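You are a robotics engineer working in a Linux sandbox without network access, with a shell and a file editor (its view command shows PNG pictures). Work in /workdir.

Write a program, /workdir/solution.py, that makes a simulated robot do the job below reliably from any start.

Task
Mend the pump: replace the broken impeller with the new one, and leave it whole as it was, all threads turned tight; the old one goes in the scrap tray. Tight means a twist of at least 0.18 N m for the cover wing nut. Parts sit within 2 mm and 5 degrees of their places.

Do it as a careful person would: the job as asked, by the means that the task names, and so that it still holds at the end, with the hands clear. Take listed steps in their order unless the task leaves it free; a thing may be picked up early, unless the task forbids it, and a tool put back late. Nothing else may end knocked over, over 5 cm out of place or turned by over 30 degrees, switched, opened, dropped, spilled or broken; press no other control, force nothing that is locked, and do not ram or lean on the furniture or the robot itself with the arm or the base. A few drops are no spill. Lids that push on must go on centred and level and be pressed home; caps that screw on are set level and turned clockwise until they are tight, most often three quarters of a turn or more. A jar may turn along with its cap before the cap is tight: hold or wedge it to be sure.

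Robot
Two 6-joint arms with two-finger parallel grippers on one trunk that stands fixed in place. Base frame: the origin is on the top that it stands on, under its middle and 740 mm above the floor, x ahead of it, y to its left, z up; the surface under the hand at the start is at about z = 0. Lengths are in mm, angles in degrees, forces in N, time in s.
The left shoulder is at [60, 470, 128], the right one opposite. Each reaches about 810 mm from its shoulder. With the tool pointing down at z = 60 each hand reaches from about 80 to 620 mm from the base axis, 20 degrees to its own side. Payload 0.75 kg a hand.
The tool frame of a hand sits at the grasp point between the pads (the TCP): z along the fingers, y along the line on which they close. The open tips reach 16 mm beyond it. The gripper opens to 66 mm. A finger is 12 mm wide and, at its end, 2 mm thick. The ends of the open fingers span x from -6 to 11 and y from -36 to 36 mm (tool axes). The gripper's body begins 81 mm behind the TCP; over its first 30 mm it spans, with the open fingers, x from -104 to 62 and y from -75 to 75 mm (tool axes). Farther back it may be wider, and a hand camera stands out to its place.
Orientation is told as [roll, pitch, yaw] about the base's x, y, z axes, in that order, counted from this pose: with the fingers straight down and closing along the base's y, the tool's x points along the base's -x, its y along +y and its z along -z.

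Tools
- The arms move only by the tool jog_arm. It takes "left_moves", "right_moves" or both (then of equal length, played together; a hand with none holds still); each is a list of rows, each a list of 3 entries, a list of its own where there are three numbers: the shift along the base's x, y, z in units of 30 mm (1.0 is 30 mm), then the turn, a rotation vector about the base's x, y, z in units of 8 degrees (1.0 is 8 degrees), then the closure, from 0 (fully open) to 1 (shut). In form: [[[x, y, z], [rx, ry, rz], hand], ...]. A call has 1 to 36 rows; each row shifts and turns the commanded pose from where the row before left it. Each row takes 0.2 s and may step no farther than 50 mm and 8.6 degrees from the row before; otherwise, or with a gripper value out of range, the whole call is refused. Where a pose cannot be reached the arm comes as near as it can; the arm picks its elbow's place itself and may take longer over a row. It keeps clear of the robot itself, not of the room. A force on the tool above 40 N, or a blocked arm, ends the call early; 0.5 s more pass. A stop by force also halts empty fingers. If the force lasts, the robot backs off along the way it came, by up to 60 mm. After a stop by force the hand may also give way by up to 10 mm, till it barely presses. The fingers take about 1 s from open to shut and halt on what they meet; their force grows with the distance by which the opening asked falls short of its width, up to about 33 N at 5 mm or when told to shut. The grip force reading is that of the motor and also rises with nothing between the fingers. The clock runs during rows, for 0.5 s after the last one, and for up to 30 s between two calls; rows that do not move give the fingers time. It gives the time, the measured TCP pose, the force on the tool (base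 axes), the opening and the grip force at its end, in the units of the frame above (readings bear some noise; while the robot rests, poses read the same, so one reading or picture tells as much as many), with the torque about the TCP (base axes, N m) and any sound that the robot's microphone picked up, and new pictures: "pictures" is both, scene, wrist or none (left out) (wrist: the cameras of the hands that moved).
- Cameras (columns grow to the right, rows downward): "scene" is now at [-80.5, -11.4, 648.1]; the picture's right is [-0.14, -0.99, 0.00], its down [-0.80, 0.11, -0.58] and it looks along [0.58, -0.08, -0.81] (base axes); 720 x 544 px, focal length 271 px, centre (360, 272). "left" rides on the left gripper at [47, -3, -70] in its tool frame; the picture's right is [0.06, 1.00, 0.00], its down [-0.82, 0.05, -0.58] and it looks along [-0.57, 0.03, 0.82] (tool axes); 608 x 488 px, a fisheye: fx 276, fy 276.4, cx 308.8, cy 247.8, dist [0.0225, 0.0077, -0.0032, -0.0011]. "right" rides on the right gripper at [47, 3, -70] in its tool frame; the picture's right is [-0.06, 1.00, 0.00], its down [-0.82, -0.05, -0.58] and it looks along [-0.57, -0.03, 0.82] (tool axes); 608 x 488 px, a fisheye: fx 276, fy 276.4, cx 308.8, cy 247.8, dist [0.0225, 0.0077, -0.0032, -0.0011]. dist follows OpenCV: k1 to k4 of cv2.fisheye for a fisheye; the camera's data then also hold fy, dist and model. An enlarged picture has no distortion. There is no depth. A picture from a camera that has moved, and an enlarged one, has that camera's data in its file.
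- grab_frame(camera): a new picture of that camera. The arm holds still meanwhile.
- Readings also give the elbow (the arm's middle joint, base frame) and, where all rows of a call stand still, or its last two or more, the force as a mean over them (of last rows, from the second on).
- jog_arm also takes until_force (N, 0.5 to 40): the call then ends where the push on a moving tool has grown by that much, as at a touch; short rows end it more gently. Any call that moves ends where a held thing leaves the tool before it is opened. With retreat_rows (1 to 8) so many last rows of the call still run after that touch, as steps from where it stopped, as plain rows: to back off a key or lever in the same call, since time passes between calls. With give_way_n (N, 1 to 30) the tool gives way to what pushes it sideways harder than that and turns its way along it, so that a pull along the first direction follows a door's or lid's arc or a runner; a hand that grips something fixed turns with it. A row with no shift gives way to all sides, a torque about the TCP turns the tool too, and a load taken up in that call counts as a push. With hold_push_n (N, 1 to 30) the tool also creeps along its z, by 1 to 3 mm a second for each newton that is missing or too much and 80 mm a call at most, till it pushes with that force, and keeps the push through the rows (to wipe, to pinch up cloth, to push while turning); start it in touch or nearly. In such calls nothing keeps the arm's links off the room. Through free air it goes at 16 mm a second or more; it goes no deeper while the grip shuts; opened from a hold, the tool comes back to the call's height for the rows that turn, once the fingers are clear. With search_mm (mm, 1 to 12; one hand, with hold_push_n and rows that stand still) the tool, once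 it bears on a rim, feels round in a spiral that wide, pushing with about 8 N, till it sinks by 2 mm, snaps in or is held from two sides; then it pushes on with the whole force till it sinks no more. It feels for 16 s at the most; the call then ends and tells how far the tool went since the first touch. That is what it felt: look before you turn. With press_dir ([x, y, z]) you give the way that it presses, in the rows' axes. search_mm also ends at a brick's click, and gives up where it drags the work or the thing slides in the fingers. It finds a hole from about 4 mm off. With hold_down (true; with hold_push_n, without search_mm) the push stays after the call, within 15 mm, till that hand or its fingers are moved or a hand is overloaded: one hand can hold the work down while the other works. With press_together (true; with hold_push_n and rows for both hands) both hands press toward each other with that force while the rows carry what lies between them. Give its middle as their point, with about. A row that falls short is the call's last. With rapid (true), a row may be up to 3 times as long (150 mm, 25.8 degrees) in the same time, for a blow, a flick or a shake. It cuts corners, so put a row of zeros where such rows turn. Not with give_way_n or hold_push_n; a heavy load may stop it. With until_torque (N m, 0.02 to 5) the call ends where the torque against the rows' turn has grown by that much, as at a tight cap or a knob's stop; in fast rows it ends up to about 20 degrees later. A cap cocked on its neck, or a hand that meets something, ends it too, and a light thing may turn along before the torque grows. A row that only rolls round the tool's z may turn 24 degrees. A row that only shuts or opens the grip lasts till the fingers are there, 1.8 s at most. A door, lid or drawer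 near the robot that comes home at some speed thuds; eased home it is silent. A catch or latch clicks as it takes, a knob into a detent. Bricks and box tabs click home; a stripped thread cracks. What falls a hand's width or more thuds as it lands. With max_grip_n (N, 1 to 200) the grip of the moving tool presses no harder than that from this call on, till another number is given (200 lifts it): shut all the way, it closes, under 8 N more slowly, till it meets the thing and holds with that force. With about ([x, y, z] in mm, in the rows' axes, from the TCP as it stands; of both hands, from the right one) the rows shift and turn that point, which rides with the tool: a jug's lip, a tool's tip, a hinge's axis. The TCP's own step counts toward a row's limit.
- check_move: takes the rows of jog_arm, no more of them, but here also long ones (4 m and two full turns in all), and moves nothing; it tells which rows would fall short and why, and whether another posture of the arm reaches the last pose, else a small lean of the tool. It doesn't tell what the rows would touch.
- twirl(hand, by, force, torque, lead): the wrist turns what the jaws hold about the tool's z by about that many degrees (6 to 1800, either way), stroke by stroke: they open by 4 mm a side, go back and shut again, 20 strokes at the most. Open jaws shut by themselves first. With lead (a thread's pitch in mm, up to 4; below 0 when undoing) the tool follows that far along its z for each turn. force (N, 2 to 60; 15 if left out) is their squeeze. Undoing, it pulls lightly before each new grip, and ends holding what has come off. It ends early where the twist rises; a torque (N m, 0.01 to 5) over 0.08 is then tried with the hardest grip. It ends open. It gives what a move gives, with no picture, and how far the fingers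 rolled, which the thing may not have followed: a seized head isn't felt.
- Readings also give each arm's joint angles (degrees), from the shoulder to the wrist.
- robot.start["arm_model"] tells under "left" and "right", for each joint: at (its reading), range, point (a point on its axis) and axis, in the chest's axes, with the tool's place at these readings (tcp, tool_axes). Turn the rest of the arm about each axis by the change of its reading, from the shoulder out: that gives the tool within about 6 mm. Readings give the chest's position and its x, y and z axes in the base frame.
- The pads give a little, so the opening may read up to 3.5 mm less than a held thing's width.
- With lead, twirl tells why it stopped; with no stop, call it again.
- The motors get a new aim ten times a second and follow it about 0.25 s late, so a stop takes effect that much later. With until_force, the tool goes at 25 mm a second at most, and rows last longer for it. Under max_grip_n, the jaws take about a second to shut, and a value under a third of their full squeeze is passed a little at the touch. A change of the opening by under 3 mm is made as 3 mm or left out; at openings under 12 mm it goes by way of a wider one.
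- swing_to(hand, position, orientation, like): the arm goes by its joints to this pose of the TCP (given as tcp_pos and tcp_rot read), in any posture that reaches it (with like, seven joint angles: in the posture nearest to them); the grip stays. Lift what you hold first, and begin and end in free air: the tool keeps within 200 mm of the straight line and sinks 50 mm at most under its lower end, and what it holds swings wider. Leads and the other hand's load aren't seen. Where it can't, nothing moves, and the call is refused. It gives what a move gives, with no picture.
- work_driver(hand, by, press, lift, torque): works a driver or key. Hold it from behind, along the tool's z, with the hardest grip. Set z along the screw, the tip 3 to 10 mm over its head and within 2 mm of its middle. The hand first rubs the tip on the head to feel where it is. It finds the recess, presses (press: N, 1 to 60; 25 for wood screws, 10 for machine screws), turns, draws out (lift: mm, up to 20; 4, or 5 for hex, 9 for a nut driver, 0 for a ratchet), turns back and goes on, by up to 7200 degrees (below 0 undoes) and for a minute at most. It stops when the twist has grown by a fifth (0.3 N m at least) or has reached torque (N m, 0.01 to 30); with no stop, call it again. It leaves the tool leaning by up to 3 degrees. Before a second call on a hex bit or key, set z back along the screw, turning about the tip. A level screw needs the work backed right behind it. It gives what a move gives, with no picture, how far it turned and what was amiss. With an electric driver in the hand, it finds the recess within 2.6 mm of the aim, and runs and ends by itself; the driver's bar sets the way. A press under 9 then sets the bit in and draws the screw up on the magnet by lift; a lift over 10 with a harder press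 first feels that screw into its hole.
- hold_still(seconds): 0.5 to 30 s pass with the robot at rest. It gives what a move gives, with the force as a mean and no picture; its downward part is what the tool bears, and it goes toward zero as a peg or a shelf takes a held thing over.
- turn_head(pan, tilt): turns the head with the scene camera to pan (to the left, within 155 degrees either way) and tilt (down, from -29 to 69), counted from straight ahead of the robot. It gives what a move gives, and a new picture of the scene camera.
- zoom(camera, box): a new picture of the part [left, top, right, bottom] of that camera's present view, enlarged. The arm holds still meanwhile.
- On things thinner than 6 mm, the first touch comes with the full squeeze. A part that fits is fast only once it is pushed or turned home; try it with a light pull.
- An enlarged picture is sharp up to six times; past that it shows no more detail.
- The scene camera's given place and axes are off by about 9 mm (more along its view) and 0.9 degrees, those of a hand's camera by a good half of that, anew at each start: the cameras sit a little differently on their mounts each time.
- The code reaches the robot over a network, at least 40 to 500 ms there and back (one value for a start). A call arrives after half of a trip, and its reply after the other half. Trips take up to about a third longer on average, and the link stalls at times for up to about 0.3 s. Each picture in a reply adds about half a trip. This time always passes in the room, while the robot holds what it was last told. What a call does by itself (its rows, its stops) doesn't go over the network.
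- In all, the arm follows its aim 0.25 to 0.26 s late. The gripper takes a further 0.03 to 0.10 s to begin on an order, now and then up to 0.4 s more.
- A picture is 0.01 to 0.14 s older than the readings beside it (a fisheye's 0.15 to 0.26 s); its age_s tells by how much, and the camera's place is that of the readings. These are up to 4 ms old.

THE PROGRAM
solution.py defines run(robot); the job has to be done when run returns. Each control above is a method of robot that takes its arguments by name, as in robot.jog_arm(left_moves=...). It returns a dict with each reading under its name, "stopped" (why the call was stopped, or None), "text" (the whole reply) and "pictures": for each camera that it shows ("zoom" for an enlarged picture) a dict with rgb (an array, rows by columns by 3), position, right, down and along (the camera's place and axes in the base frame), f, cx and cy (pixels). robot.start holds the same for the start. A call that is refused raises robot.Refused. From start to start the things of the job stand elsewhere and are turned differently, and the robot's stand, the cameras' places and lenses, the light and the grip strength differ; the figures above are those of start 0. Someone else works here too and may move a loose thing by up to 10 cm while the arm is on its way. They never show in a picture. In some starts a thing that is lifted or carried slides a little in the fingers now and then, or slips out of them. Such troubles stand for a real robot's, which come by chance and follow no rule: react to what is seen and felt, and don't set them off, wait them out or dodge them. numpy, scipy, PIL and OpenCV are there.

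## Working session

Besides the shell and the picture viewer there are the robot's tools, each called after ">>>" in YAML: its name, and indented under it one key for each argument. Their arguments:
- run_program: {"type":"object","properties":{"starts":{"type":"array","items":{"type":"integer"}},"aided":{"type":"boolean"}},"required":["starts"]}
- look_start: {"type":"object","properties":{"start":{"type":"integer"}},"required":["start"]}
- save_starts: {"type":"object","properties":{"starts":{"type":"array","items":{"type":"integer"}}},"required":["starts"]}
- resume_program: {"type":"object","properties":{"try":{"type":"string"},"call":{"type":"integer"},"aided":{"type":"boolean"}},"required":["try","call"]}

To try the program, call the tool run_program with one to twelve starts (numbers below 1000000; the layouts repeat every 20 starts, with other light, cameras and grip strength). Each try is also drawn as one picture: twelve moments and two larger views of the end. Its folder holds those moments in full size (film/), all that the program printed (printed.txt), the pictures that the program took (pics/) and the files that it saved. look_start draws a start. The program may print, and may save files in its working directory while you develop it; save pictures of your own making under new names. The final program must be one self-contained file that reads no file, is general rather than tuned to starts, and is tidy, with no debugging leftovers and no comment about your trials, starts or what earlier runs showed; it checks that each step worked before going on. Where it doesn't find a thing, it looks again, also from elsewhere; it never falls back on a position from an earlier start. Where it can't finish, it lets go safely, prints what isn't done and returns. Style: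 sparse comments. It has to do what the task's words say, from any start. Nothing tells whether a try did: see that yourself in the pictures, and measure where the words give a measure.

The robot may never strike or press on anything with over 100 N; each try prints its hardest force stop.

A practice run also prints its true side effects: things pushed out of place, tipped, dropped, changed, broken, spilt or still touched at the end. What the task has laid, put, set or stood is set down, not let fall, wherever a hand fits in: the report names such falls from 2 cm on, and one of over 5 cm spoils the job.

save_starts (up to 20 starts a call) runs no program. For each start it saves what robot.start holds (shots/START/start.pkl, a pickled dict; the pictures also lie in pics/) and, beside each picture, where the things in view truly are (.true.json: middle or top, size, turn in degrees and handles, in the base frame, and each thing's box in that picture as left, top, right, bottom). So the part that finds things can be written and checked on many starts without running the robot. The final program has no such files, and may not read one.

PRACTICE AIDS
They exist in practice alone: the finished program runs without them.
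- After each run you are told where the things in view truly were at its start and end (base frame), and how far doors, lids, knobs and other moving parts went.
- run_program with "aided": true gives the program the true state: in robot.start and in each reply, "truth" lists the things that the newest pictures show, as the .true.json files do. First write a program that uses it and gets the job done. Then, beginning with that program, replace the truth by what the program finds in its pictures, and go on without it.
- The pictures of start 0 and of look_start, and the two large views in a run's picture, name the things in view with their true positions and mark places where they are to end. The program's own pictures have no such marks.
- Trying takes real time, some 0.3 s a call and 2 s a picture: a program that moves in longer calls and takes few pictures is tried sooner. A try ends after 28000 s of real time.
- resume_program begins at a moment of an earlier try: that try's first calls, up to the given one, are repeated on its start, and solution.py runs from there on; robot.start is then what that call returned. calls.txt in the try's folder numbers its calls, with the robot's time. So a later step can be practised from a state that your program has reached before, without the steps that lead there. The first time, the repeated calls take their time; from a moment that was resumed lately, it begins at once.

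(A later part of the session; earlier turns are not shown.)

```bash
cd /workdir; cat src/g_job.py
```

```text
from f_find import *

TIGHT = 0.34
FEELERS = ((0, 0), (1, 0), (-1, 0), (0, 1), (0, -1), (2, 0), (-2, 0), (0, 0))


class Job(Bench):
    def steps(self):
        outer = self.nuts + [self.cover, self.screen, self.cap]
        return ([('find the pump, the new impeller and the scrap tray', self.get_ready, None)]
                + [('take off the ' + part.name, self.take_off, part) for part in outer]
                + [('put the broken impeller in the scrap tray', self.scrap, self.old)]
                + [('fit the ' + part.name, self.mount, part) for part in [self.new] + outer[::-1]])

    def get_ready(self, _):
        for hand in self.hands:
            hand.park()
        for thing in (self.pump, self.tray, self.new):
            self.need(thing)
        for hand in sorted(self.hands, key=lambda hand: -hand.distance(self.pump.T)):
            if not hand.calibrated:
                self.other(hand).park()
                hand.calibrate(self.pump.items(), self.pump.T, hand.circle(apply(self.pump.T, [0, 0, 110])))
            if not hand.calibrated:
                self.pump.lost = True
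                raise Failed('the %s camera does not make out the pump' % hand.side)

    def hover(self, hand, part, T, yaw=None):
        self.other(hand).park()
        hand.closure = closure_for(part.opening)
        spec = hand.spec_for(T, part.grasp, part.period, yaw)
        hand.travel(above(spec, max(part.height - part.tip + 14, 168 - spec[2] if T[2, 3] > 50 else 30)))

    def grip(self, hand, part, T, yaw=None):
        goal = hand.spec_for(T, part.grasp, part.period, yaw)
        over = above(goal, part.height - part.tip + (12 if part is self.old else 5))
        hand.go(over, pace=14, spin=18)
        hand.settle(over, within=(1.5, 3, 1.5, 3))
        hand.go(goal, pace=7, learn=False)
        if hand.spec()[2] > goal[2] + 3.5:
            raise Failed('the fingers do not get down to the ' + part.name)
        hand.settle(goal, within=(0.7, 0.9, 1, 2), tries=5)
        hand.jaws(0)
        note('grip', part.name, hand.width, hand.spec() - goal, hand.trims)
        if abs(hand.width - part.width) > 3:
            raise Failed('the fingers missed the ' + part.name)
        hand.part, hand.grasp = part, inv(hand.tool()) @ T

    def release(self, hand):
        part, hand.part = hand.part, None
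        hand.ease()
        T = hand.tool() @ hand.grasp
        hand.jaws(part.opening)
        hand.rise(max(part.height - part.tip + 14, 164 - hand.spec()[2] if T[2, 3] > 50 else 30), rest=2)
        return T

    def take_off(self, part):
        if part.local is not None:
            able = self.able_hands(part, self.seat(part))
            self.detach(next((hand for hand in able if self.free_spot(part, [hand]) is not None), able[0]), part)
        for hand in self.hands:
            if hand.part is part:
                self.lay(hand, self.free_spot(part, [hand]))
        self.need(part)

    def detach(self, hand, part):
        {Nut: self.unscrew, Cap: self.pull_cap}.get(type(part), self.lift_out)(hand, part)

    def lift_out(self, hand, part):
        self.hover(hand, part, self.seat(part))
        self.grip(hand, part, self.sight_pump(hand) @ part.local)
        if hand.rise(part.entry + 4, pace=5, learn=False) > 8:
            raise Failed('the %s sticks' % part.name)
        part.local = None

    def pick(self, hand, part):
        for _ in range(3):
            self.hover(hand, part, part.T)
            T = self.sight_part(hand, part, part.T, 24)
            if T is None:
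                part.lost = True
                raise Failed('the %s is not where it was' % part.name)
            moved, part.T = norm(T[:2, 3] - part.T[:2, 3]), levelled(T, part.tip)
            if moved < 8:
                break
        self.grip(hand, part, part.T)
        hand.rise(15, pace=8)

    def lay(self, hand, p):
        part = hand.part
        if p is None:
            raise Failed('there is no free place for the ' + part.name)
        self.other(hand).park()
        hand.travel(above(hand.spec_for(pose(p), hand.grasp, 1), 45))
        self.sight_held(hand)
        goal = hand.spec_for(pose(p), hand.grasp, 1)
        hand.go(above(goal, 8), pace=14)
        hand.settle(above(goal, 8), within=(3, 1.5, 1.2, 5))
        hand.go(above(goal, -2.5), pace=4, learn=False)
        note('lay', part.name, hand.spec() - goal)
        if hand.spec()[2] > goal[2] + 5.5:
            raise Failed('something lies under the ' + part.name)
        part.T = upright(np.r_[self.release(hand)[:2, 3], p[2]], heading(tool_pose(goal) @ hand.grasp))
        T = self.sight_part(hand, part, part.T, 10)
        part.T, part.lost = part.T if T is None else levelled(T), T is None

    def fetch(self, hand, part):
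        """Gets the part into this hand, by way of the other one and the table if need be."""
        other = self.other(hand)
        if part not in (hand.part, other.part):
            self.pick(other if hand.distance(self.need(part)) > 565 else hand, part)
        if other.part is part:
            self.lay(other, self.free_spot(part, self.hands))
            self.need(part)
            self.pick(hand, part)

    def scrap(self, part):
        hand = min(self.hands, key=lambda hand: hand.distance(self.need(self.tray)))
        if part.local is not None:
            self.lift_out(self.hand_for(part, self.tray.T), part)
        if not self.in_tray(part):
            self.fetch(hand, part)
            self.other(hand).park()
            hand.travel(above(hand.spec_for(self.tray.T, hand.grasp, 1), 130))
            view = hand.look()
            view.blinds.append((part.shape, hand.tool() @ hand.grasp))
            found = scan(view, self.tray.items(), self.tray.T, [8, 8, 2, 0.5, 0.5, 5], 24, (0, -6, 6))
            keep('tray', view, T=found.T, quality=found.quality)
            note('tray', round(found.quality, 2), gap(found.T, self.tray.T))
            if found.quality < GOOD or not self.tray.has_its_colour(view, found.T):
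                self.tray.lost = True
                raise Failed('the scrap tray is not where it was')
            self.tray.T = levelled(found.T)
            self.lay(hand, apply(self.tray.T, [0, 0, 4]))
        if not self.in_tray(part):
            raise Failed('the broken impeller is not in the scrap tray')

    def in_tray(self, part):
        if any(hand.part is part for hand in self.hands):
            return False
        return np.abs(apply(inv(self.tray.T), self.need(part)[:3, 3])[:2]).max() < 42

    def brace(self, hand):
        """Lays the shut fingers across the housing's rim, clear of the studs, and presses the pump down."""
        centre, out, best = self.pump.T[:3, 3], rz(hand.bearing(self.pump.T[:3, 3])), -np.inf
        for side in np.arange(-32, 33, 4.0):
            p = centre + out @ [-np.sqrt(41 ** 2 - side ** 2), side, 105]
            studs = (apply(self.pump.T, [[60, 0, 0], [-60, 0, 0]]) - p) @ out
            room = min(abs(across) if along < 10 else 99 for along, across, _ in studs)
            merit = min(room, 22) - abs(side) / 200 - np.abs(apply(inv(self.pump.T), p)[:2] / (80, 60)).max()
            if merit > best:
                best, spot = merit, p
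        contact = (11.5, 0, 4)
        far, near, down = (hand.flat_joints(spot + d, contact) for d in (out @ [-60, 0, 70], [0, 0, 22], [0, 0, -4]))
        hand.closure, hand.way_back = 1.0, [near, far, hand.q.copy()]
        hand.swing(far, learn=False)
        hand.doubt = np.full(6, 1.0)
        hand.swing(near, 2)
        hand.swing(down, 1, learn=False)
        hand.held = hand.q.copy()
        for force in (4, 7, 10, 13, 16, 19):
            hand.bear([0, 0, -force], contact)
            note('brace', force, apply(hand.tool(), contact) - spot, hand.force)
            if norm(hand.force) > 19:
                break
        if abs(apply(hand.tool(), contact)[2] - spot[2]) > 6:
            raise Failed('the holding hand is not on the rim')

    def pull_cap(self, hand, cap):
        holder = self.other(hand)
        yaw = holder.bearing(self.pump.T[:3, 3])
        yaw = hand.bearing(self.pump.T[:3, 3]) + np.clip(wrap(yaw - hand.bearing(self.pump.T[:3, 3])), -155, 155)
        self.hover(hand, cap, self.seat(cap), yaw)
        self.sight_pump(hand)
        self.brace(holder)
        self.grip(hand, cap, self.sight_pump(hand) @ cap.local, yaw)
        start = hand.spec()
        for force in range(8, 45, 3):
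            hand.bear([0, 0, force])
            note('pull', force, hand.spec() - start, hand.force, hand.width, holder.force, holder.tool()[2, 3])
            if hand.spec()[2] > start[2] + 14:
                break
        hand.held = hand.q.copy()
        hand.go(hand.within_reach(above(start, 58)), learn=False)
        if not self.sight_held(hand):
            raise Failed('the red cap has not come off')
        cap.local = None
        holder.park()

    def stroke_yaw(self, hand, T, sense):
        """Where the tool has to stand for a long stroke with the wings between the fingers."""
        start = hand.bearing(T[:3, 3]) - 70 * sense
        return start + wrap(heading(T) - start, 180)

    def sight_nut(self, hand, nut, T):
        """Finds a nut on its stud; the pump is taken to have moved along with it."""
        seen = self.sight_part(hand, nut, T, 6, (1.5, 1.5, 1, 0.3, 0.3, 10))
        if seen is None:
            raise Failed('the wing nut is not to be seen on its stud')
        seen = levelled(seen, 5)
        self.pump.T = pose((seen[:3, 3] - apply(self.pump.T, nut.seat[:3, 3])) * [1, 1, 0]) @ self.pump.T
        self.note_nut(nut, seen)
        return seen

    def regrip(self, hand, nut, T, sense):
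        hand.roll(self.stroke_yaw(hand, T, sense) - hand.spec()[5], nut.opening)
        T, yaw = self.sight_nut(hand, nut, T), hand.spec()[5]
        yaw += wrap(heading(T) - yaw, 180)
        yaw += 180 * sense * (abs(yaw - hand.bearing(T[:3, 3])) > 165)
        hand.settle(hand.spec_for(T, nut.grasp, 1, yaw), within=(1.1, 1.3, 1.5, 6), tries=4)
        return T

    def stroke(self, hand, T, sense, **options):
        """Shuts the fingers and turns the nut until the wrist stands a quarter turn past its middle."""
        start, stopped = hand.spec(), False
        try:
            hand.roll(hand.bearing(start) + 90 * sense - start[5], 0, **options)
        except Stopped:
            if not options:
                raise
            stopped = True
        turned = hand.spec()[5] - start[5]
        note('stroke', round(turned), hand.width, (hand.spec() - start)[:5], hand.moment[2], hand.trims, 'z', T[2, 3] - 110)
        return T @ upright((0, 0, turned / 360), turned), stopped

    def comes_free(self, hand):
        """Pulls lightly; what follows is lifted on."""
        start = hand.spec()
        hand.held = hand.q.copy()
        for height in (5, 12):
            hand.go(above(start, height), pace=3, learn=False)
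            note('tug', height, hand.spec()[2] - start[2], hand.force)
            if hand.spec()[2] < start[2] + 0.45 * height:
                hand.held = hand.solve(start)
                hand.drive([hand.held])
                return False
        return True

    def reach_nut(self, hand, nut, sense):
        self.hover(hand, nut, self.seat(nut), self.stroke_yaw(hand, self.seat(nut), sense))
        T = self.sight_nut(hand, nut, self.sight_pump(hand) @ nut.local)
        self.grip(hand, nut, T, self.stroke_yaw(hand, T, sense))
        hand.part = None
        return T

    def note_nut(self, nut, T):
        nut.local = upright((nut.seat[0, 3], 0, T[2, 3]), heading(T) - heading(self.pump.T))

    def unscrew(self, hand, nut):
        T = self.reach_nut(hand, nut, 1)
        for _ in range(20):
            T, _ = self.stroke(hand, T, 1)
            self.note_nut(nut, T)
            if T[2, 3] > nut.level + 5.2 and self.comes_free(hand):
                hand.part, hand.grasp, nut.local = nut, nut.grasp, None
                return
            T = self.regrip(hand, nut, T, 1)
        raise Failed('the wing nut does not come off')

    def approaches(self, hand, part, yaw=None):
        """Brings the held part down onto its guide, each time a little elsewhere; yields the tool's spec at the seat."""
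        period = 1 if isinstance(part, Nut) else part.period
        clear = max(part.entry, 118 - part.level) + 10
        self.other(hand).park()
        spec = above(hand.spec_for(self.seat(part), hand.grasp, period, yaw), clear + 6)
        hand.travel(spec + np.r_[rz(spec[5])[:2, 0] * min(8 + 0.7 * part.radius, 32), 0, 0, 0, 0])
        if not self.sight_held(hand):
            raise Failed('the %s lies askew in the fingers' % part.name)
        seat = self.sight_pump(hand) @ part.seat
        if isinstance(part, Nut):
            seat = self.sight_stud(hand, seat)
        hand.go(hand.within_reach(above(hand.spec_for(seat, hand.grasp, period, yaw), clear)))
        for dx, dy in FEELERS:
            goal = hand.spec_for(pose(rz(spec[5]) @ [1.1 * dx, 1.1 * dy, 0]) @ seat, hand.grasp, period, yaw)
            over = above(goal, part.entry + 2.5)
            if hand.spec()[2] < over[2]:
                hand.rise(over[2] + 2 - hand.spec()[2], pace=5, learn=False)
            hand.go(over, pace=10, spin=18)
            miss = hand.settle(over, hand.grasp[:3, 3], (0.35, 0.9, 0.7, 0.45 if part is self.cover else 2))
            hand.go(above(goal, max(part.entry - 8, -2)), pace=2.5, learn=False)
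            note('approach', part.name, (dx, dy), round(miss, 2), hand.trims, gap(hand.tool() @ hand.grasp, tool_pose(goal) @ hand.grasp), hand.force)
            keep('touch', hand.peer(apply(seat, [0, 0, 10]), 1.1 * part.radius + 12), tool=hand.tool(), grasp=hand.grasp, seat=seat)
            yield goal
        raise Failed('the %s does not go on' % part.name)

    def sight_stud(self, hand, seat):
        T = seat @ up(-Nut.level)
        view = hand.peer(apply(T, [0, 0, 116]), 15)
        view.blinds.append((hand.part.shape, hand.tool() @ hand.grasp))
        cover = [(self.cover.shape, self.pump.T @ self.cover.local)]
        found = fit([view], [(self.pump.stud, pose())], T, [1, 1] + [0.01] * 4, (1.2, 0.8, 0.5, 0.4), cover)
        keep('stud', view, T=found.T, quality=found.quality)
        note('stud', round(found.quality, 2), gap(found.T, T))
        return (found.T if found.quality > GOOD else T) @ up(Nut.level)

    def mount(self, part):
        if part.local is not None:
            hand = self.hand_for(part, self.seat(part))
            if isinstance(part, Nut):
                return self.tighten(hand, part)
            self.hover(hand, part, self.seat(part))
            if self.sits(hand, part):
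                return None
            self.detach(hand, part)
        holding = [hand for hand in self.hands if hand.part is part]
        hand = self.hand_for(part, holding[0].tool() if holding else self.need(part))
        self.fetch(hand, part)
        return {Nut: self.screw_on, Cap: self.press_cap}.get(type(part), self.slide_on)(hand, part)

    def push(self, hand, height, forces):
        """Presses harder and harder until the tool has come down to this height."""
        hand.held = hand.q.copy()
        for force in forces:
            if hand.spec()[2] < height:
                break
            hand.bear([0, 0, -force])
            note('push', force, round(hand.spec()[2] - height, 2), hand.force, hand.width, hand.spec())
        return hand.spec()[2] < height

    def slide_on(self, hand, part):
        for goal in self.approaches(hand, part):
            if hand.spec()[2] < goal[2] + part.entry - 3.2:
                hand.go(above(goal, -2.5), pace=4, learn=False)
                note('down', hand.spec() - goal, hand.force)
                if self.push(hand, goal[2] + 1.8, (5, 8, 11)):
                    break
        self.confirm(hand, part)

    def press_cap(self, hand, cap):
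        for goal in self.approaches(hand, cap):
            if self.push(hand, goal[2] + 4, (5, 8)) and self.snap_home(hand):
                break
        self.confirm(hand, cap)

    def snap_home(self, hand):
        self.link.heard, hand.held = '', hand.q.copy()
        try:
            for force in range(8, 50, 3):
                hand.bear([0, 0, -force])
                note('press', force, hand.spec(), hand.force, hand.width)
                if 'snap' in self.link.heard or 'click' in self.link.heard:
                    break
        except Stopped:
            pass
        hand.ease()
        return not self.comes_free(hand)

    def confirm(self, hand, part):
        part.local = inv(self.pump.T) @ self.release(hand)
        if not self.sits(hand, part):
            raise Failed('the %s does not sit in its place' % part.name)

    def sits(self, hand, part):
        pump = self.sight_pump(hand)
        T = self.sight_part(hand, part, pump @ part.local, 4, (2, 2, 1.5, 1.5, 1.5, 5))
        if T is None:
            raise Failed('the %s is not to be seen in its place' % part.name)
        part.local = inv(pump) @ T
        note('seated', part.name, gap(part.local, part.seat), wrap(heading(part.local), part.period))
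        if norm(gap(part.local, part.seat)[:3]) > 1.8 or lean(part.local) > 3 or abs(wrap(heading(part.local), part.period)) > 4:
            return False
        part.local = part.seat @ spun(heading(part.local))
        return True

    def screw_on(self, hand, nut):
        for goal in self.approaches(hand, nut, hand.bearing(self.seat(nut)[:3, 3]) + 150):
            hand.roll(-300)
            note('started', hand.spec() - goal, hand.force, hand.moment)
            if not self.comes_free(hand):
                break
        self.note_nut(nut, hand.tool() @ hand.grasp)
        self.release(hand)
        self.tighten(hand, nut)

    def tighten(self, hand, nut):
        T = self.reach_nut(hand, nut, -1)
        for _ in range(20):
            near = T[2, 3] < nut.level + 2
            T, stopped = self.stroke(hand, T, -1, step=8 if near else 23, until_torque=0.1 if near else 0.2)
            self.note_nut(nut, T)
            if (stopped or hand.moment[2] > 0.13) and self.pull_tight(hand):
                break
            T = self.regrip(hand, nut, T, -1)
        else:
            raise Failed('the wing nut does not get tight')
        hand.roll(3, nut.opening)
        hand.rise(35, rest=2)
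        self.sight_nut(hand, nut, T)
        rise = nut.local[2, 3] - self.sight_pump(hand)[2, 3] - nut.level
        note('tight', rise, heading(nut.local))
        if rise > 1.8:
            raise Failed('the wing nut is not down on the cover')

    def pull_tight(self, hand):
        """Turns on in small steps while the twist shows that the nut bears on the cover."""
        twists = [0.0]
        while abs(hand.q[5]) < 160 and len(twists) < 18 and (len(twists) < 5 or max(twists[-3:]) > 0.13):
            hand.roll(-4, step=8)
            twists.append(hand.moment[2])
            if min(twists[-2:]) > TIGHT - 0.04 and twists[-1] > TIGHT:
                note('twists', np.array(twists), hand.width)
                return True
        note('twists short', np.array(twists), hand.width)
        return False

    def recover(self):
        """After a mishap: notes what has been dropped, lets go of what is fixed, and comes clear."""
        for hand in sorted(self.hands, key=lambda hand: bool(hand.way_back)):
            part = hand.part
            if part and part.local is None and hand.width < part.width - 5:
                part.T, part.lost, hand.part = upright(hand.tool()[:3, 3] * [1, 1, 0]), True, None
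            elif part and part.local is not None:
                hand.part = None
            if hand.way_back:
                hand.park()
            elif hand.spec()[2] < 170:
                hand.ease()
                if not hand.part and hand.closure > 0.9:
                    hand.jaws(hand.width + 14)
                hand.rise(175 - hand.spec()[2], learn=False)

    def persist(self, step, part, tries=5):
        for attempt in range(tries):
            try:
                if attempt:
                    self.recover()
                step(part)
                return True
            except (Failed, self.link.robot.Refused) as why:
                print('Trouble:', why)
                note('TROUBLE', why)
        return False

    def finish(self, _):
        for hand in self.hands:
            if hand.part:
                self.lay(hand, self.free_spot(hand.part, [hand]))
            hand.park()


def run(robot):
    job = Job(robot)
    steps = job.steps()
    while steps and job.persist(*steps[0][1:]):
        del steps[0]
    if steps:
        job.persist(lambda _: job.recover(), None, 2)
        print('Not done: ' + '; '.join(text for text, _, _ in steps))
    job.persist(job.finish, None, 3)
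```

```bash
cd /workdir; cat src/d_parts.py src/x_dev.py src/y_run.py; cat lg; cat build.sh; ls runs; cat tmp/e_fr.py
```

```text
from c_sight import *


def finger_edges(width):
    s = Shape(2.0)
    for side in (1, -1):
        for chain in ([(9.24, 0.37, 14.45), (20.41, 25.4, -42)], [(10.1, 0, 9.45), (19.62, 5.78, -42)],
                      [(10.11, 0, 15.45), (-1.53, 0, 15.45), (-24.94, 6.51, -50)]):
            s.line(*[(x, side * (width / 2 + y), z) for x, y, z in chain])
    return s


def finger_solids(width):
    tip, waist, root = (-1.5, 10.1, 0, 1.2, 15.5), (-22, 20.4, 5.7, 25.4, -42), (-28, 31, 6.5, 33, -50)
    s = Shape(1)
    for side in (1, -1):
        for cuts in ((tip, waist), (waist, root, root[:4] + (-85,))):
            s.hull([(x, side * (width / 2 + y), cut[4]) for cut in cuts for x in cut[:2] for y in cut[2:4]])
    return s


def body_shape():
    s = Shape(2.5)
    s.frame(79.8, 59.7, 6.3)
    for r, z in ((42.95, 56), (42.95, 105), (39.15, 105), (38.1, 104), (33.85, 100), (33.85, 58.2)):
        s.ring(r, z)
    s.round(42.95, 56, 100, bore=33.85)
    s.round(42.95, 100, 105, bore=38.4, outline=False)
    s.round(42.95, 56, 58.2, outline=False)
    for k in (1, -1):
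        s.block((k * 41, -9.9, 90), (k * 69.9, 9.9, 103.8), True)
    s.block((-35, -52, 0), (35, 45, 45))
    s.block((10, 33, 62), (36, 78, 92))
    return s


def pin_shape(low, high):
    s = Shape(0.5)
    s.ring(2.03, high)
    s.ring(2.98, high - 1.05)
    s.round(2.98, low, high - 1.05)
    return s


def tray_shape():
    s = Shape(4)
    for k in range(4):
        for half, z in ((65, 35), (62, 35), (64, 0)):
            s.line(*apply(spun(90 * k), [(half, -52, z), (half, 52, z)]))
        s.hull(apply(spun(90 * k), list(itertools.product((62, 65), (-62, 62), (0, 35)))))
    s.block((-63, -63, 0), (63, 63, 4))
    return s


def nut_shape():
    s = Shape(1)
    for r, z in ((7.82, 0), (7.82, 9.05), (3.33, 9.05)):
        s.ring(r, z)
    s.round(7.82, 0, 9.05)
    wing = ((4.8, 8.6), (11.4, 18.9), (14.6, 19.5), (17.4, 17.8), (17.9, 12.2), (11.7, 4.2), (7, 3.3))
    for k in (1, -1):
        s.hull([(k * x, y, z) for x, z in wing for y in (2, -2)], True)
    return s


def cover_shape():
    s = Shape(2)
    for r, z in ((43, 5), (16.1, 40), (11.8, 40)):
        s.ring(r, z)
    s.round(43, 0, 5, outline=False)
    s.round(16, 5, 40, bore=11.8, outline=False)
    for k in (1, -1):
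        s.line((k * 42.5, 9.8, 5), (k * 70, 9.8, 5), (k * 70, -9.8, 5), (k * 42.5, -9.8, 5))
        s.ring(3.93, 5, k * 60)
    s.block((-70, -9.8, 0), (70, 9.8, 5))
    return s


def screen_shape():
    s = Shape(1.5)
    s.ring(37.3, 2.5)
    s.ring(5.05, 24)
    s.round(37.3, 0, 2.5, outline=False)
    s.round(7.1, 2.5, 21.5)
    for count, r in ((10, 12.8), (16, 20.6), (22, 28.4)):
        for a in np.linspace(0, 2 * np.pi, count, endpoint=False):
            s.ring(2.5, 2.5, r * np.cos(a), r * np.sin(a), least=6)
    return s


def cap_shape():
    s = Shape(1)
    for r, z in ((7, 14), (8.95, 12.5), (8.95, 0)):
        s.ring(r, z)
    s.round(8.95, 0, 12.5)
    return s


def impeller_shape(vanes):
    s = Shape(1.5)
    for r, z in ((28, 2.5), (9, 24), (3.3, 24)):
        s.ring(r, z)
    s.round(28, 0, 2.5, outline=False)
    s.round(9, 2.5, 24)
    vane = [(x, y, z) for x, top in ((9, 13.7), (27.9, 11.6)) for y in (1.25, -1.25) for z in (2, top)]
    for k in range(vanes):
        s.hull(apply(spun(60 * k), vane), True)
    return s


class Thing:
    """period: the turn after which it looks the same; redness: the range of log(red / green) on its patch."""

    redness, patch, floor = (-9, 9), (0, 0), 0

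    def __init__(self):
        self.T, self.lost = pose((250, 0, 0)), True

    def items(self):
        return [(self.shape, pose())]

    def turns(self):
        return np.arange(0, self.period, min(20, 400 / self.radius))

    def has_its_colour(self, view, T):
        a = np.linspace(0, 2 * np.pi, 24)
        points = apply(T, np.c_[self.patch[0] * np.cos(a), self.patch[0] * np.sin(a), self.patch[1] + 0 * a])
        colour = np.log(view.sample(view.rgb, view.project(points)[None])[0] + 4.0)
        return self.redness[0] < np.median(colour[:, 0] - colour[:, 1]) < self.redness[1]


class Tray(Thing):
    name, shape, radius, height, period = 'scrap tray', tray_shape(), 85, 35, 90
    redness, patch = (0.5, 9), (35, 4)


class Part(Thing):
    """tip, twist, ahead: how it is gripped; entry: how far over its seat it meets its guide."""

    twist, ahead = 0, 3.0

    def __init__(self, x=0.0, mounted=True):
        super().__init__()
        self.seat = pose((x, 0, self.level))
        self.local = self.seat if mounted else None
        self.grasp = inv(spun(self.twist) @ pose((self.ahead, 0, self.tip + 15.5), DOWN))


class Nut(Part):
    name, shape, radius, height, period = 'wing nut', nut_shape(), 18, 20, 180
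    level, entry, tip, opening, width, ahead = 110, 8.2, 2.2, 43, 14.3, 0.8


class Cover(Part):
    name, shape, radius, height, period = 'cover', cover_shape(), 70, 40, 180
    level, entry, tip, opening, width, twist = 105, 13.2, 20, 50, 31, 90


class Screen(Part):
    name, shape, radius, height, period = 'lint screen', screen_shape(), 38, 24, 180
    level, entry, tip, opening, width = 100, 5, 9, 32, 12.5


class Cap(Part):
    name, shape, radius, height, period = 'red cap', cap_shape(), 9, 14, 1
    level, entry, tip, opening, width = 84, 8.1, 3, 30, 16.5
    redness, patch = (0.3, 9), (7.5, 13.5)


class NewImpeller(Part):
    name, shape, radius, height, period = 'new impeller', impeller_shape(6), 28, 24, 60
    level, entry, tip, opening, width = 60, 32.1, 16, 30, 16.5
    redness, patch, floor = (-9, 0.17), (6, 24), 3


class OldImpeller(NewImpeller):
    name, shape, period = 'broken impeller', impeller_shape(0), 1
    redness = (0.1, 0.6)


class Pump(Thing):
    name, shape, radius, height, period = 'pump', body_shape(), 85, 145, 360
    stud, shaft = pin_shape(104, 118.2), pin_shape(60, 92.1)

    def __init__(self, parts):
        super().__init__()
        self.parts = parts

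    def items(self):
        mounted = [part for part in self.parts if part.local is not None]
        lid = max([part.level for part in mounted if part.radius > 35], default=0)
        return ([(self.shape, pose()), (self.shaft, pose())] + [(self.stud, pose((x, 0, 0))) for x in (60, -60)]
                + [(part.shape, part.local) for part in mounted if part.level >= lid])


import pickle, os, time
np.set_printoptions(suppress=True, linewidth=200, precision=2)
DEV = dict(n=0, t=0.0, views=[], truth=None)


def note(*a):
    with open('log.txt', 'a') as f:
        print('[%d %.0f]' % (DEV['n'], DEV['t']), *a, file=f)


class Spy:
    def __init__(self, robot, start=None):
        self._robot, self.start = robot, start or robot.start

    def __getstate__(self):
        return {'start': self.start}

    def __getattr__(self, name):
        if name.startswith('_'):
        thing = getattr(self._robot, name)
        if name == 'Refused':
            return thing

        def call(**k):
            DEV['n'] += 1
            r = thing(**k)
            DEV['t'] = r.get('t', DEV['t'])
            DEV['last'] = r
            if r.get('truth'):
                DEV['truth'] = r['truth']
            if r.get('stopped'):
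                note('STOPPED', name, r['stopped'])
            for line in r.get('text', '').split('\n'):
                if line and 'stops so far' not in line and 'joints allow' not in line and 'of its own' not in line and not line.startswith(('t:', 'left_', 'right_', 'chest', 'head', 'taken', 'stopped')):
                    note('TEXT', line[:200], r.get('heard'))
            return r
        return call


def keep(tag, view, **extra):
    os.makedirs('views', exist_ok=True)
    d = dict(view.__dict__)
    d.pop('image'), d.pop('_maps')
    d['blinds'] = [(s.__dict__, T) for s, T in d['blinds']]
    d['rgb'] = cv2.imencode('.jpg', d['rgb'], [cv2.IMWRITE_JPEG_QUALITY, 96])[1]
    pickle.dump((d, extra, DEV['truth']), open('views/%04d_%s.pkl' % (DEV['n'], tag), 'wb'))
    return view


class _P(pickle.Pickler):
    def persistent_id(self, o):
        if isinstance(o, type) and globals().get(o.__name__) is o and o.__module__ == Spy.__module__:
            return o.__name__


class _U(pickle.Unpickler):
    def persistent_load(self, name):
        return globals()[name]


def checkpoint(tag, state):
    _P(open('ck_%s.pkl' % tag, 'wb'), 2).dump((DEV['n'], state))
    note('CHECKPOINT', tag)


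def restore(path):
    DEV['n'], state = _U(open(path, 'rb')).load()
    return state


def run(robot):
    t0 = time.time()
    if RESUME:
        job, k = restore(RESUME); job.link.robot._robot = robot
        for h in job.hands: h.read(robot.start)
    else:
        job, k = Job(Spy(robot)), 0
    steps = job.steps(); bad = None
    for k in range(k, min(len(steps), UNTIL)):
        note('STEP', k, steps[k][0], 'wall %.0f' % (time.time() - t0))
        if not job.persist(*steps[k][1:], tries=TRIES):
            bad = steps[k][0]; break
        checkpoint('%02d' % (k + 1), (job, k + 1))
    if bad: print('Not done:', bad)
    if FINISH:
        if bad: job.persist(lambda _: job.recover(), None, 2)
        job.persist(job.finish, None, 3)
    note('END wall %.0f' % (time.time() - t0))
#!/bin/bash
# lg run [from step] [to step] [exclude regex]
f=$(ls /workdir/runs/$1*/log.txt | head -1)
grep -v "joints allow\|of its own\|CHECKPOINT" $f | awk -v a=${2:-0} -v b=${3:-99} '/ STEP /{s=$4} s>=a&&s<=b' | grep -Ev "${4:-xxxx}" | sed -E 's/([0-9]\.[0-9]{2})[0-9]+/\1/g; s/ +/ /g; s/\[ /[/g; s/ \]/]/g' | cut -c1-170
#!/bin/bash
# usage: build.sh files... -> solution.py
cat "$@" | grep -v '^from [a-z0-9_]* import \*' > /workdir/solution.py
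002_start0
003_start0
004_start11
004_start3
005_start3
006_start3
007_start23
007_start3
008_start3
008_start8
009_start8
010_start8
011_start3
012_start3
013_start3
014_start3
015_start3
016_start3
017_start3
018_start3
019_start3
020_start3
021_start3
022_start3
022_start5
023_start5
023_start6
024_start1
024_start3
024_start5
024_start6
025_start5
026_start5
026_start6


def run(robot):
    job = Job(Spy(robot)); rows = []; rng = np.random.default_rng(1)
    for h in job.hands: h.park()
    h = job.hands[0]; b = -50
    def log(tag, aim):
        r = DEV['last']; rows.append((tag, aim.copy(), h.q.copy(), np.array(r['left_ft_force']), h.moment.copy(), h.force.copy()))
    def do(tag, aims, **k):
        h.drive(aims, **k); log(tag, aims[-1])
    for reach, z in ((535, 170), (440, 170)):
        spec = np.r_[h.shoulder[:2] + reach * rz(b)[:2, 0], z, 0, 0, b]
        h.go(h.within_reach(spec)); q0 = h.q.copy(); kb = h.bias; h.bias = np.zeros(6)
        do('start', [q0])
        if reach > 500:
            for e in (0.001, 0.01, 0.04):
                for k in range(10): do('tiny%g' % e, [q0 + [e * (k % 2 == 0), 0, 0, 0, 0, 0]])
            for k in range(14):
                q = q0 + [2 * (k % 2 == 0), 0, 0, 0, 0, 0]; T = h.chain.forward(q)
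                job.link.call('swing_to', hand='left', position=T[:3, 3].tolist(), orientation=Rot.from_matrix(T[:3, :3] @ DOWN).as_euler('xyz', degrees=True).tolist())
                h.aim = T; log('swing', q)
        for k in range(30):
            q = q0 + rng.normal(0, 1, 6) * [.4, 1.5, 1, .5, .8, .5]
            do('rand%d' % reach, [q, q, q])
        h.bias = kb; h.held = h.q.copy()
    pickle.dump(rows, open('fr.pkl', 'wb'))
    print(DEV['last']['text'])
```

```bash
cd /workdir; cat src/c_sight.py; cat src/dev.py
```

```text
from a_base import *


class Shape:
    """The edges of a thing, and the solids that hide edges."""

    def __init__(self, step):
        self.step = step
        self.points, self.tangents = np.zeros((0, 3)), np.zeros((0, 3))
        self.faces = np.zeros((0, 2, 4))
        self.walls, self.rounds, self.hulls = [], [], []

    def _add(self, points, tangents, faces=((0, 0, 0, 1), (0, 0, 0, -1))):
        self.points, self.tangents = np.vstack([self.points, points]), np.vstack([self.tangents, tangents])
        self.faces = np.vstack([self.faces, np.tile(faces, (len(points), 1, 1))])

    def ring(self, r, z, x=0.0, y=0.0, least=20):
        a = np.linspace(0, 2 * np.pi, max(least, int(2 * np.pi * r / self.step)), endpoint=False)
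        self._add(np.c_[x + r * np.cos(a), y + r * np.sin(a), z + 0 * a], np.c_[-np.sin(a), np.cos(a), 0 * a])

    def line(self, *corners, **between):
        for a, b in zip(np.array(corners[:-1], float), np.array(corners[1:], float)):
            n = max(1, round(norm(b - a) / self.step))
            self._add(a + np.outer((np.arange(n) + 0.5) / n, b - a), np.tile(unit(b - a), (n, 1)), **between)

    def frame(self, x, y, z):
        self.line((-x, -y, z), (x, -y, z), (x, y, z), (-x, y, z), (-x, -y, z))

    def round(self, r, low, high, x=0.0, bore=0.0, outline=True):
        self.rounds.append((x, r, bore, low, high))
        if outline:
            self.walls.append((x, r, low, high))

    def hull(self, corners, outline=False):
        solid = ConvexHull(corners)
        self.hulls.append(np.unique(solid.equations.round(6), axis=0))
        for (i, k), j in np.ndenumerate(solid.neighbors if outline else []):
            if j > i and norm(solid.equations[i] - solid.equations[j]) > 1e-2:
                self.line(*solid.points[np.sort(np.delete(solid.simplices[i], k))], faces=solid.equations[[i, j]])

    def block(self, low, high, outline=False):
        self.hull(list(itertools.product(*zip(low, high))), outline)

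    def edges(self, eye):
        shown = (self.faces @ np.r_[eye, 1]).prod(1) < 0
        points, tangents = [self.points[shown]], [self.tangents[shown]]
        for x, r, low, high in self.walls:
            d = eye[:2] - (x, 0)
            if norm(d) > 1.1 * r:
                n = max(2, round((high - low) / self.step))
                for side in (1, -1):
                    a = np.arctan2(d[1], d[0]) + side * np.arccos(r / norm(d))
                    z = low + (high - low) * (np.arange(n) + 0.5) / n
                    points.append(np.c_[x + r * np.cos(a) + 0 * z, r * np.sin(a) + 0 * z, z])
                    tangents.append(np.tile([0, 0, 1.0], (n, 1)))
        return np.vstack(points), np.vstack(tangents)

    def hides(self, eye, points, skin=0.25):
        d = points - eye
        d = np.where(np.abs(d) < 1e-9, 1e-9, d)
        hidden = np.zeros(len(points), bool)
        for x, r, bore, low, high in self.rounds:
            o = eye[:2] - (x, 0)
            a, b = (d[:, :2] ** 2).sum(1), d[:, :2] @ o
            root = np.sqrt(np.maximum(b * b - a * (o @ o - (r - skin) ** 2), 0))
            ends = (np.array([[low + skin], [high - skin]]) - eye[2]) / d[:, 2]
            enter = np.maximum(np.maximum((-b - root) / a, ends.min(0)), 0)
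            leave = np.minimum(np.minimum((-b + root) / a, ends.max(0)), 1)
            widest = np.maximum(a * enter ** 2 + 2 * b * enter, a * leave ** 2 + 2 * b * leave) + o @ o
            hidden |= (enter < leave) & (widest > (bore + skin) ** 2 * (bore > 0))
        for planes in self.hulls:
            rate = d @ planes[:, :3].T + 1e-12
            t = -(planes[:, :3] @ eye + planes[:, 3] + skin) / rate
            hidden |= np.where(rate < 0, t, 0).max(1).clip(0) < np.where(rate > 0, t, 1).min(1).clip(None, 1)
        return hidden


class View:
    """A picture, the pose of its camera, and the (shape, pose) pairs that stand in front of things."""

    BINS = 12

    def __init__(self, picture, T, blinds=()):
        self.T, self.rgb, self.blinds = T, picture['rgb'], list(blinds)
        self.f = np.array([picture['f'], picture.get('fy', picture['f'])])
        self.centre = np.array([picture['cx'], picture['cy']]) - 0.5
        self.dist = np.r_[np.array(picture['dist'])[::-1], 1] if picture.get('model') == 'fisheye' else None
        self.size = np.array(self.rgb.shape[1::-1])
        self.image = cv2.GaussianBlur(np.sqrt(self.rgb.astype(np.float32) + 8) * 16, (0, 0), 0.8)
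        self._maps = {}

    def project(self, points):
        p = (np.asarray(points, float) - self.T[:3, 3]) @ self.T[:3, :3]
        if self.dist is None:
            return p[..., :2] / np.maximum(p[..., 2:], 1e-3) * self.f + self.centre
        r = np.hypot(p[..., 0], p[..., 1]) + 1e-9
        t = np.minimum(np.arctan2(r, p[..., 2]), 1.5)
        return p[..., :2] * (t * np.polyval(self.dist, t * t) / r)[..., None] * self.f + self.centre

    def ray(self, pixels):
        m = (np.asarray(pixels, float) - self.centre) / self.f
        r = np.linalg.norm(m, axis=-1, keepdims=True) + 1e-9
        t = np.arctan(r)
        for _ in range(8 * (self.dist is not None)):
            t = r / np.polyval(self.dist, np.minimum(t * t, 2.2))
        return np.concatenate([m * np.sin(t) / r, np.cos(t)], -1) @ self.T[:3, :3].T

    def on_plane(self, pixels, z):
        d = self.ray(pixels)
        return self.T[:3, 3] + d * (z - self.T[2, 3]) / np.minimum(d[..., 2:], -1e-3)

    def scale(self, p):
        return self.f[0] / norm(p - self.T[:3, 3])

    def inside(self, pixels, rim=4):
        ok = ((pixels > rim) & (pixels < self.size - 1 - rim)).all(-1)
        return ok if self.dist is None else ok & (np.linalg.norm(pixels - self.centre, axis=-1) < 300 - rim)

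    def clear(self, points, others=(), skin=0.25):
        """Which of these points nothing hides."""
        seen = self.inside(self.project(points))
        for items, margin in ((others, skin), (self.blinds, -0.4)):
            for shape, T in items:
                back = inv(T)
                seen &= ~shape.hides(apply(back, self.T[:3, 3]), apply(back, points), margin)
        return seen

    def outline(self, items, others=()):
        """Visible edge points of the items, with their pixels and the edges' normals in the picture."""
        points, tangents = [], []
        for shape, T in items:
            p, t = shape.edges(apply(inv(T), self.T[:3, 3]))
            points.append(apply(T, p))
            tangents.append(t @ T[:3, :3].T)
        points, tangents = np.vstack(points), np.vstack(tangents)
        seen = self.clear(points, list(items) + list(others))
        points, pixels = points[seen], self.project(points[seen])
        along = self.project(points + 0.1 * tangents[seen]) - pixels
        along /= np.linalg.norm(along, axis=1, keepdims=True) + 1e-9
        return points, pixels, np.c_[-along[:, 1], along[:, 0]]

    def sample(self, image, pixels):
        pixels = pixels.astype(np.float32)
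        return cv2.remap(image, pixels[..., 0], pixels[..., 1], cv2.INTER_LINEAR, borderMode=cv2.BORDER_REPLICATE)

    def match(self, pixels, normals, reach):
        """For each pixel, the offset along its normal to the likeliest edge, and a weight."""
        o = np.arange(-np.ceil(reach) - 1, np.ceil(reach) + 1.01, 0.5)
        across = pixels[:, None] + o[None, :, None] * normals[:, None]
        along = np.c_[normals[:, 1], -normals[:, 0]][:, None]
        profile = sum(self.sample(self.image, across + k * along) for k in (-1, 0, 1)) / 3
        o, slope = o[2:-2], np.linalg.norm(profile[:, 3:-1] - profile[:, 1:-3], axis=2)
        peaks = np.zeros_like(slope)
        peaks[:, 1:-1] = slope[:, 1:-1] * ((slope[:, 1:-1] >= slope[:, :-2]) & (slope[:, 1:-1] > slope[:, 2:]))
        merit = np.sqrt(np.minimum(peaks, 40)) * np.exp(-0.5 * (o / (0.6 * reach)) ** 2) * (peaks > 3.5)
        rows, best = np.arange(len(slope)), np.clip(merit.argmax(1), 1, len(o) - 2)
        a, b, c = (slope[rows, best + k] for k in (-1, 0, 1))
        offset = o[best] + 0.25 * np.clip((a - c) / np.minimum(a - 2 * b + c, -1e-6), -2, 2)
        return offset, (merit.max(1) > 0) * np.minimum(b / 15, 1)

    def edge_maps(self, spread):
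        """How much each pixel's surroundings look like an edge, for each direction of the edge's normal."""
        if spread not in self._maps:
            dx, dy = cv2.Sobel(self.image, -1, 1, 0) / 8, cv2.Sobel(self.image, -1, 0, 1) / 8
            maps = []
            for a in np.arange(self.BINS) * np.pi / self.BINS:
                across = np.linalg.norm(dx * np.cos(a) + dy * np.sin(a), axis=2)
                along = np.linalg.norm(dy * np.cos(a) - dx * np.sin(a), axis=2)
                edge = np.clip((across - 2 * along - 1) / 6, 0, 1).astype(np.float32)
                maps.append(cv2.GaussianBlur(cv2.dilate(edge, np.ones((spread, spread))), (0, 0), 0.3 + spread / 3))
            self._maps[spread] = np.array(maps) - 0.5 * np.roll(maps, self.BINS // 2, 0)
        return self._maps[spread]

    def score(self, pixels, normals, spread=3):
        """The edge likeness of outlines, given as pixels of shape (tries, points, 2)."""
        bins = np.round(np.arctan2(normals[:, 1], normals[:, 0]) / np.pi * self.BINS).astype(int) % self.BINS
        at = np.clip(pixels + 0.5, 0, self.size - 1).astype(int)
        return self.edge_maps(spread)[bins, at[..., 1], at[..., 0]].mean(-1)


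class Fit:
    def __init__(self, T, share=0.0, information=None):
        self.T, self.quality, self.information = T, share, information


def quality(found):
    return found.quality


def carried(items, T):
    return [(shape, T @ local) for shape, local in items]


def fit(views, items, T, sigma, reaches=(3, 2, 1.2, 0.8, 0.5), others=(), least=50):
    """Moves a rigid group of items onto the edges in the views; sigma and the result are in the group's own axes."""
    prior, stiffness = T, np.diag(1 / np.asarray(sigma, float) ** 2)
    for reach in reaches:
        marks = []
        for view in views:
            points, pixels, normals = view.outline(carried(items, T), others)
            if len(points) > 5:
                span = max(2.0, reach * view.scale(points.mean(0)))
                offset, weight = view.match(pixels, normals, span)
                marks.append((view, apply(inv(T), points), pixels + offset[:, None] * normals, normals, weight, span))
        if not marks:
            return Fit(T)
        for _ in range(3):
            H, b, hits = np.zeros((6, 6)), stiffness @ gap(inv(prior) @ T, np.eye(4)), []
            for view, local, target, normals, weight, span in marks:
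                r, *moved = (((view.project(apply(T, local + d)) - target) * normals).sum(1)
                             for d in np.vstack([np.zeros(3), 0.01 * np.eye(3)]))
                slope = (np.array(moved) - r).T / 0.01
                J = np.hstack([slope, np.radians(np.cross(local, slope))])
                w = 16 * weight / (span ** 2 + 16 * r ** 2)
                H += J.T @ (J * w[:, None])
                b += J.T @ (w * r)
                hits.append((np.abs(r) < 0.45 * span) & (weight > 0))
            T = T @ nudge(-np.linalg.solve(H + stiffness, b))
    hits = np.concatenate(hits)
    return Fit(T, hits.sum() / max(len(hits), least), H)


def best_few(scores, places, count, apart):
    picked = []
    scores = np.array(scores, float)
    while len(picked) < count and scores.max() > 0:
        picked.append(int(scores.argmax()))
        scores[np.linalg.norm(places - places[picked[-1]], axis=1) < apart] = 0
    return picked


def slide(view, items, T, reach, count=3, others=()):
    """Poses at which the outline, shifted in the picture by up to reach pixels, lies best on edges."""
    _, pixels, normals = view.outline(carried(items, T), others)
    if len(pixels) < 10:
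        return []
    shifts = np.array(list(itertools.product(np.arange(-reach, reach + 1, 2), repeat=2)))
    middle, found = pixels.mean(0), []
    for k in best_few(view.score(pixels + shifts[:, None], normals, 5), shifts, count, 8):
        turn = turn_onto(view.ray(middle), view.ray(middle + shifts[k]))
        found.append(pose(view.T[:3, 3] - turn @ view.T[:3, 3], turn) @ T)
    return found


def sweep(view, items, poses, radius, count=3, others=()):
    """The best of the poses, each shifted along the table by up to radius."""
    distance = norm(poses[0][:3, 3] - view.T[:3, 3])
    grain, cells = max(0.6, 1.4 * distance / view.f[0]), int(radius / (0.1 * distance)) + 1
    half = radius / cells
    shifts = np.array(list(itertools.product(np.arange(-half, half + grain / 2, grain), repeat=2)))
    tries = []
    for T, x, y in itertools.product(poses, *[np.arange(half - radius, radius, 2 * half)] * 2):
        T = pose((x, y, 0)) @ T
        points, pixels, normals = view.outline(carried(items, T), others)
        if len(points) > 30:
            some = np.linspace(0, len(points) - 1, min(len(points), 120)).astype(int)
            slope = np.array([view.project(points[some] + d) - pixels[some] for d in np.eye(3)[:2]])
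            scores = view.score(pixels[some] + np.tensordot(shifts, slope, 1), normals[some])
            tries += [(scores[k], pose((*shifts[k], 0)) @ T) for k in best_few(scores, shifts, 2, 4 * grain)]
    if not tries:
        return []
    places = np.array([apply(T, [[12, 0, 0], [0, 0, 12]]).ravel() for _, T in tries])
    return [tries[k][1] for k in best_few([score for score, _ in tries], places, count, 6 * grain)]


def best_fit(view, items, starts, sigma, others=()):
    fits = [fit([view], items, T, sigma, others=others) for T in starts]
    return max(fits, key=quality, default=Fit(pose()))


def scan(view, items, T, sigma, radius, turns=(0,), others=()):
    """Fits the items near T; unless that fits well, also tries them shifted and turned."""
    found = fit([view], items, T, sigma, others=others)
    if found.quality < 0.8:
        starts = sweep(view, items, [T @ spun(angle) for angle in turns], radius, others=others)
        found = max(found, best_fit(view, items, starts, sigma, others), key=quality)
    return found


import json,glob,pickle,numpy as np,cv2,os
def loadpic(path):
    d=json.load(open(path[:-4]+'.json'))
    for k in ('position','right','down','along','dist'):
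        if k in d: d[k]=np.array(d[k],float)
    d['rgb']=cv2.imread(path)[:,:,::-1].copy()
    return d
def sheet(ims,out,cols=3,size=None):
    if size: ims=[cv2.resize(i,(int(i.shape[1]*size/max(i.shape[:2])),int(i.shape[0]*size/max(i.shape[:2]))),interpolation=cv2.INTER_AREA) for i in ims]
    h=max(i.shape[0] for i in ims); w=max(i.shape[1] for i in ims)
    I=[cv2.copyMakeBorder(i,0,h-i.shape[0],0,w-i.shape[1],0) for i in ims]
    while len(I)%cols: I.append(I[0]*0)
    cv2.imwrite(out,np.vstack([np.hstack(I[k:k+cols]) for k in range(0,len(I),cols)]))
def refine(builder,G,keys,views,Ts,masks,iters=3,Rs=(3,2),R=2.5,verbose=True):
    import vis0 as V
    from scipy.spatial.transform import Rotation as Rot
    G=dict(G)
    for it in range(iters):
        m=builder(G);ms=[builder({**G,k:G[k]+1e-4}) for k in keys];H=np.eye(len(keys))*1e-1;b=np.zeros(len(keys));gs=[]
        for j,(v,mask) in enumerate(zip(views,masks)):
            T,info=V.fit(v,m,Ts[j],Rs,mask);Ts[j]=T;gs.append(info['good']);eye=V.inv(T)[:3,3]
            PA=m.edges(eye)[0];from scipy.spatial import cKDTree
            idx=cKDTree(PA).query(info['P'])[1];P,tg,n,w,r=[info[k] for k in ('P','tg','n','w','r')]
            res=lambda T,P:((v.proj(V.app(T,P))-tg)*n).sum(1)
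            def pts(mm):
                Q=mm.edges(eye)[0]
                return Q[idx] if len(Q)==len(PA) else P
            Jg=np.stack([(res(T,pts(mm))-r)/1e-4 for mm in ms],1)
            Jp=np.stack([(res(T@V.pose(e[:3]*1e-4,Rot.from_rotvec(e[3:]*1e-4).as_matrix()),P)-r)/1e-4 for e in np.eye(6)],1)
            W=w/(1+(r/.5)**2);A=np.linalg.inv(Jp.T@(Jp*W[:,None])+np.eye(6)*1e-3);B=Jg.T@(Jp*W[:,None])
            H+=Jg.T@(Jg*W[:,None])-B@A@B.T;b+=Jg.T@(W*r)-B@A@(Jp.T@(W*r))
        d=-np.linalg.solve(H,b)
        for k,x in zip(keys,d): G[k]+=x
        if verbose: print(np.round(np.mean(gs),3),{k:round(float(G[k]),2) for k in keys})
    return G
def plot(series,w=600,h=300,title=''):
    im=np.full((h,w,3),255,np.uint8);cols=[(0,0,0),(0,0,255),(0,160,0),(255,0,0),(200,0,200),(0,160,200),(200,160,0),(120,120,120)]
    S=[(np.arange(len(s)),np.asarray(s,float)) if not isinstance(s,tuple) else s for s in series]
    lo=min(s[1].min() for s in S);hi=max(s[1].max() for s in S)+1e-6;x0=min(s[0].min() for s in S);x1=max(s[0].max() for s in S)+1e-6
    Y=lambda y:h-10-(y-lo)/(hi-lo)*(h-30);st=10**np.floor(np.log10((hi-lo)/2.5));st*=2 if (hi-lo)/st>12 else 1
    for y in np.arange(np.ceil(lo/st)*st,hi,st):
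        cv2.line(im,(40,int(Y(y))),(w,int(Y(y))),(220,220,220));cv2.putText(im,'%g'%round(y,3),(0,int(Y(y))+4),0,.4,(0,0,0))
    for (x,y),c in zip(S,cols*3):
        P=np.c_[45+(x-x0)/(x1-x0)*(w-55),Y(y)].astype(np.int32);cv2.polylines(im,[P],False,c,1,cv2.LINE_AA)
        for p in P: cv2.circle(im,tuple(map(int,p)),2,c,-1)
    cv2.putText(im,title,(50,13),0,.5,(0,0,0));return im
def draw(v,items,k=1,others=(),crop=None,im=None,col=(0,255,0)):
    if im is None: im=cv2.resize(v.rgb[:,:,::-1],None,fx=k,fy=k,interpolation=cv2.INTER_CUBIC)
    px=v.outline(items,others)[1] if items else []
    for p in px: cv2.circle(im,tuple((((p+.5)*k-.5)*8).round().astype(int)),7,col,-1,cv2.LINE_AA,3)
    if crop and len(px):
        lo=np.maximum((px.min(0)*k-crop).astype(int),0);hi=(px.max(0)*k+crop).astype(int);im=im[lo[1]:hi[1],lo[0]:hi[0]]
    return im
def refine2(G,keys,obs,iters=4,reach=(1.5,1,.7,.5),prior=3.,show=True):
    """obs: dicts with views, build(G)->items, T, sigma, others"""
    import c_sight as S
    from scipy.spatial import cKDTree
    G=dict(G);G0=dict(G)
    for it in range(iters):
        rc=reach[min(it,len(reach)-1)];H=np.eye(len(keys))/prior**2;b=np.array([G[k]-G0[k] for k in keys])/prior**2;qs=[]
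        for o in obs:
            items=o['build'](G);alts=[o['build']({**G,k:G[k]+1e-4}) for k in keys];o.setdefault('T0',o['T'])
            f=S.fit(o['views'],items,o['T'],o['sigma'],(rc,rc),o.get('others',()),o['T0']);T=o['T']=f.T;qs.append(f.quality);o['q']=f.quality
            n=len(keys);HH=np.zeros((n+6,n+6));bb=np.zeros(n+6);HH[n:,n:]=np.diag(1/np.array(o['sigma'],float)**2)
            bb[n:]=HH[n:,n:]@S.gap(S.inv(o['T0'])@T,np.eye(4))
            for v in o['views']:
                P,uv,nn=v.outline(S.carried(items,T),o.get('others',()))
                if len(P)<6: continue
                span=max(2,rc*v.scale(P.mean(0)));d,w=v.match(uv,nn,span);tg=uv+d[:,None]*nn
                allp=lambda its:np.vstack([S.apply(L,s.edges(S.apply(S.inv(L),v.T[:3,3]))[0]) for s,L in S.carried(its,T)])
                A=allp(items);idx=cKDTree(A).query(P)[1];res=lambda Q:((v.project(Q)-tg)*nn).sum(1);r=res(P);J=[]
                for al in alts:
                    B=allp(al);J.append((res(B[idx])-r)/1e-4 if len(B)==len(A) else r*0)
                for e in np.eye(6): J.append((res(S.apply(T@S.nudge(e*1e-4)@S.inv(T),P))-r)/1e-4)
                J=np.array(J).T;W=16*w/(span**2+16*r**2);HH+=J.T@(J*W[:,None]);bb+=J.T@(W*r)
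            K=HH[:n,n:]@np.linalg.inv(HH[n:,n:]);H+=HH[:n,:n]-K@HH[n:,:n];b+=bb[:n]-K@bb[n:]
        for k,x in zip(keys,-np.linalg.solve(H,b)): G[k]+=x
    sd=np.sqrt(np.diag(np.linalg.inv(H)))
    if show: print(np.round(np.mean(qs),3),' '.join('%s=%.2f(%.2f)'%(k,G[k],s) for k,s in zip(keys,sd)))
    return G
def loadview(path):
    import c_sight as S
    d,extra,truth=pickle.load(open(path,'rb'));v=S.View.__new__(S.View);v.__dict__.update(d);v._maps={}
    if v.rgb.ndim<3: v.rgb=cv2.imdecode(v.rgb,1)
    v.image=cv2.GaussianBlur(np.sqrt(v.rgb.astype(np.float32)+8)*16,(0,0),.8);B=[]
    for sd,T in v.blinds:
        s=S.Shape(1);s.__dict__.update(sd);B.append((s,T))
    v.blinds=B;v.extra=extra;v.truth=truth;v.name=os.path.basename(path)[:-4];return v
def views(run,pat='*'):
    return [loadview(p) for p in sorted(glob.glob('/workdir/runs/%s*/views/*_%s.pkl'%(run,pat)))]
def label(im,t):
    im=np.ascontiguousarray(im);cv2.putText(im,t,(3,14),0,.5,(0,0,0),3);cv2.putText(im,t,(3,14),0,.5,(255,255,255),1);return im
def show(vs,out='tmp/a.jpg',cols=4,size=450,gamma=.8):
    sheet([label(cv2.resize((255*(v.rgb[:,:,::-1]/255.)**gamma).astype(np.uint8),None,fx=size/max(v.size),fy=size/max(v.size),interpolation=cv2.INTER_AREA),v.name) for v in vs],out,cols)
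```

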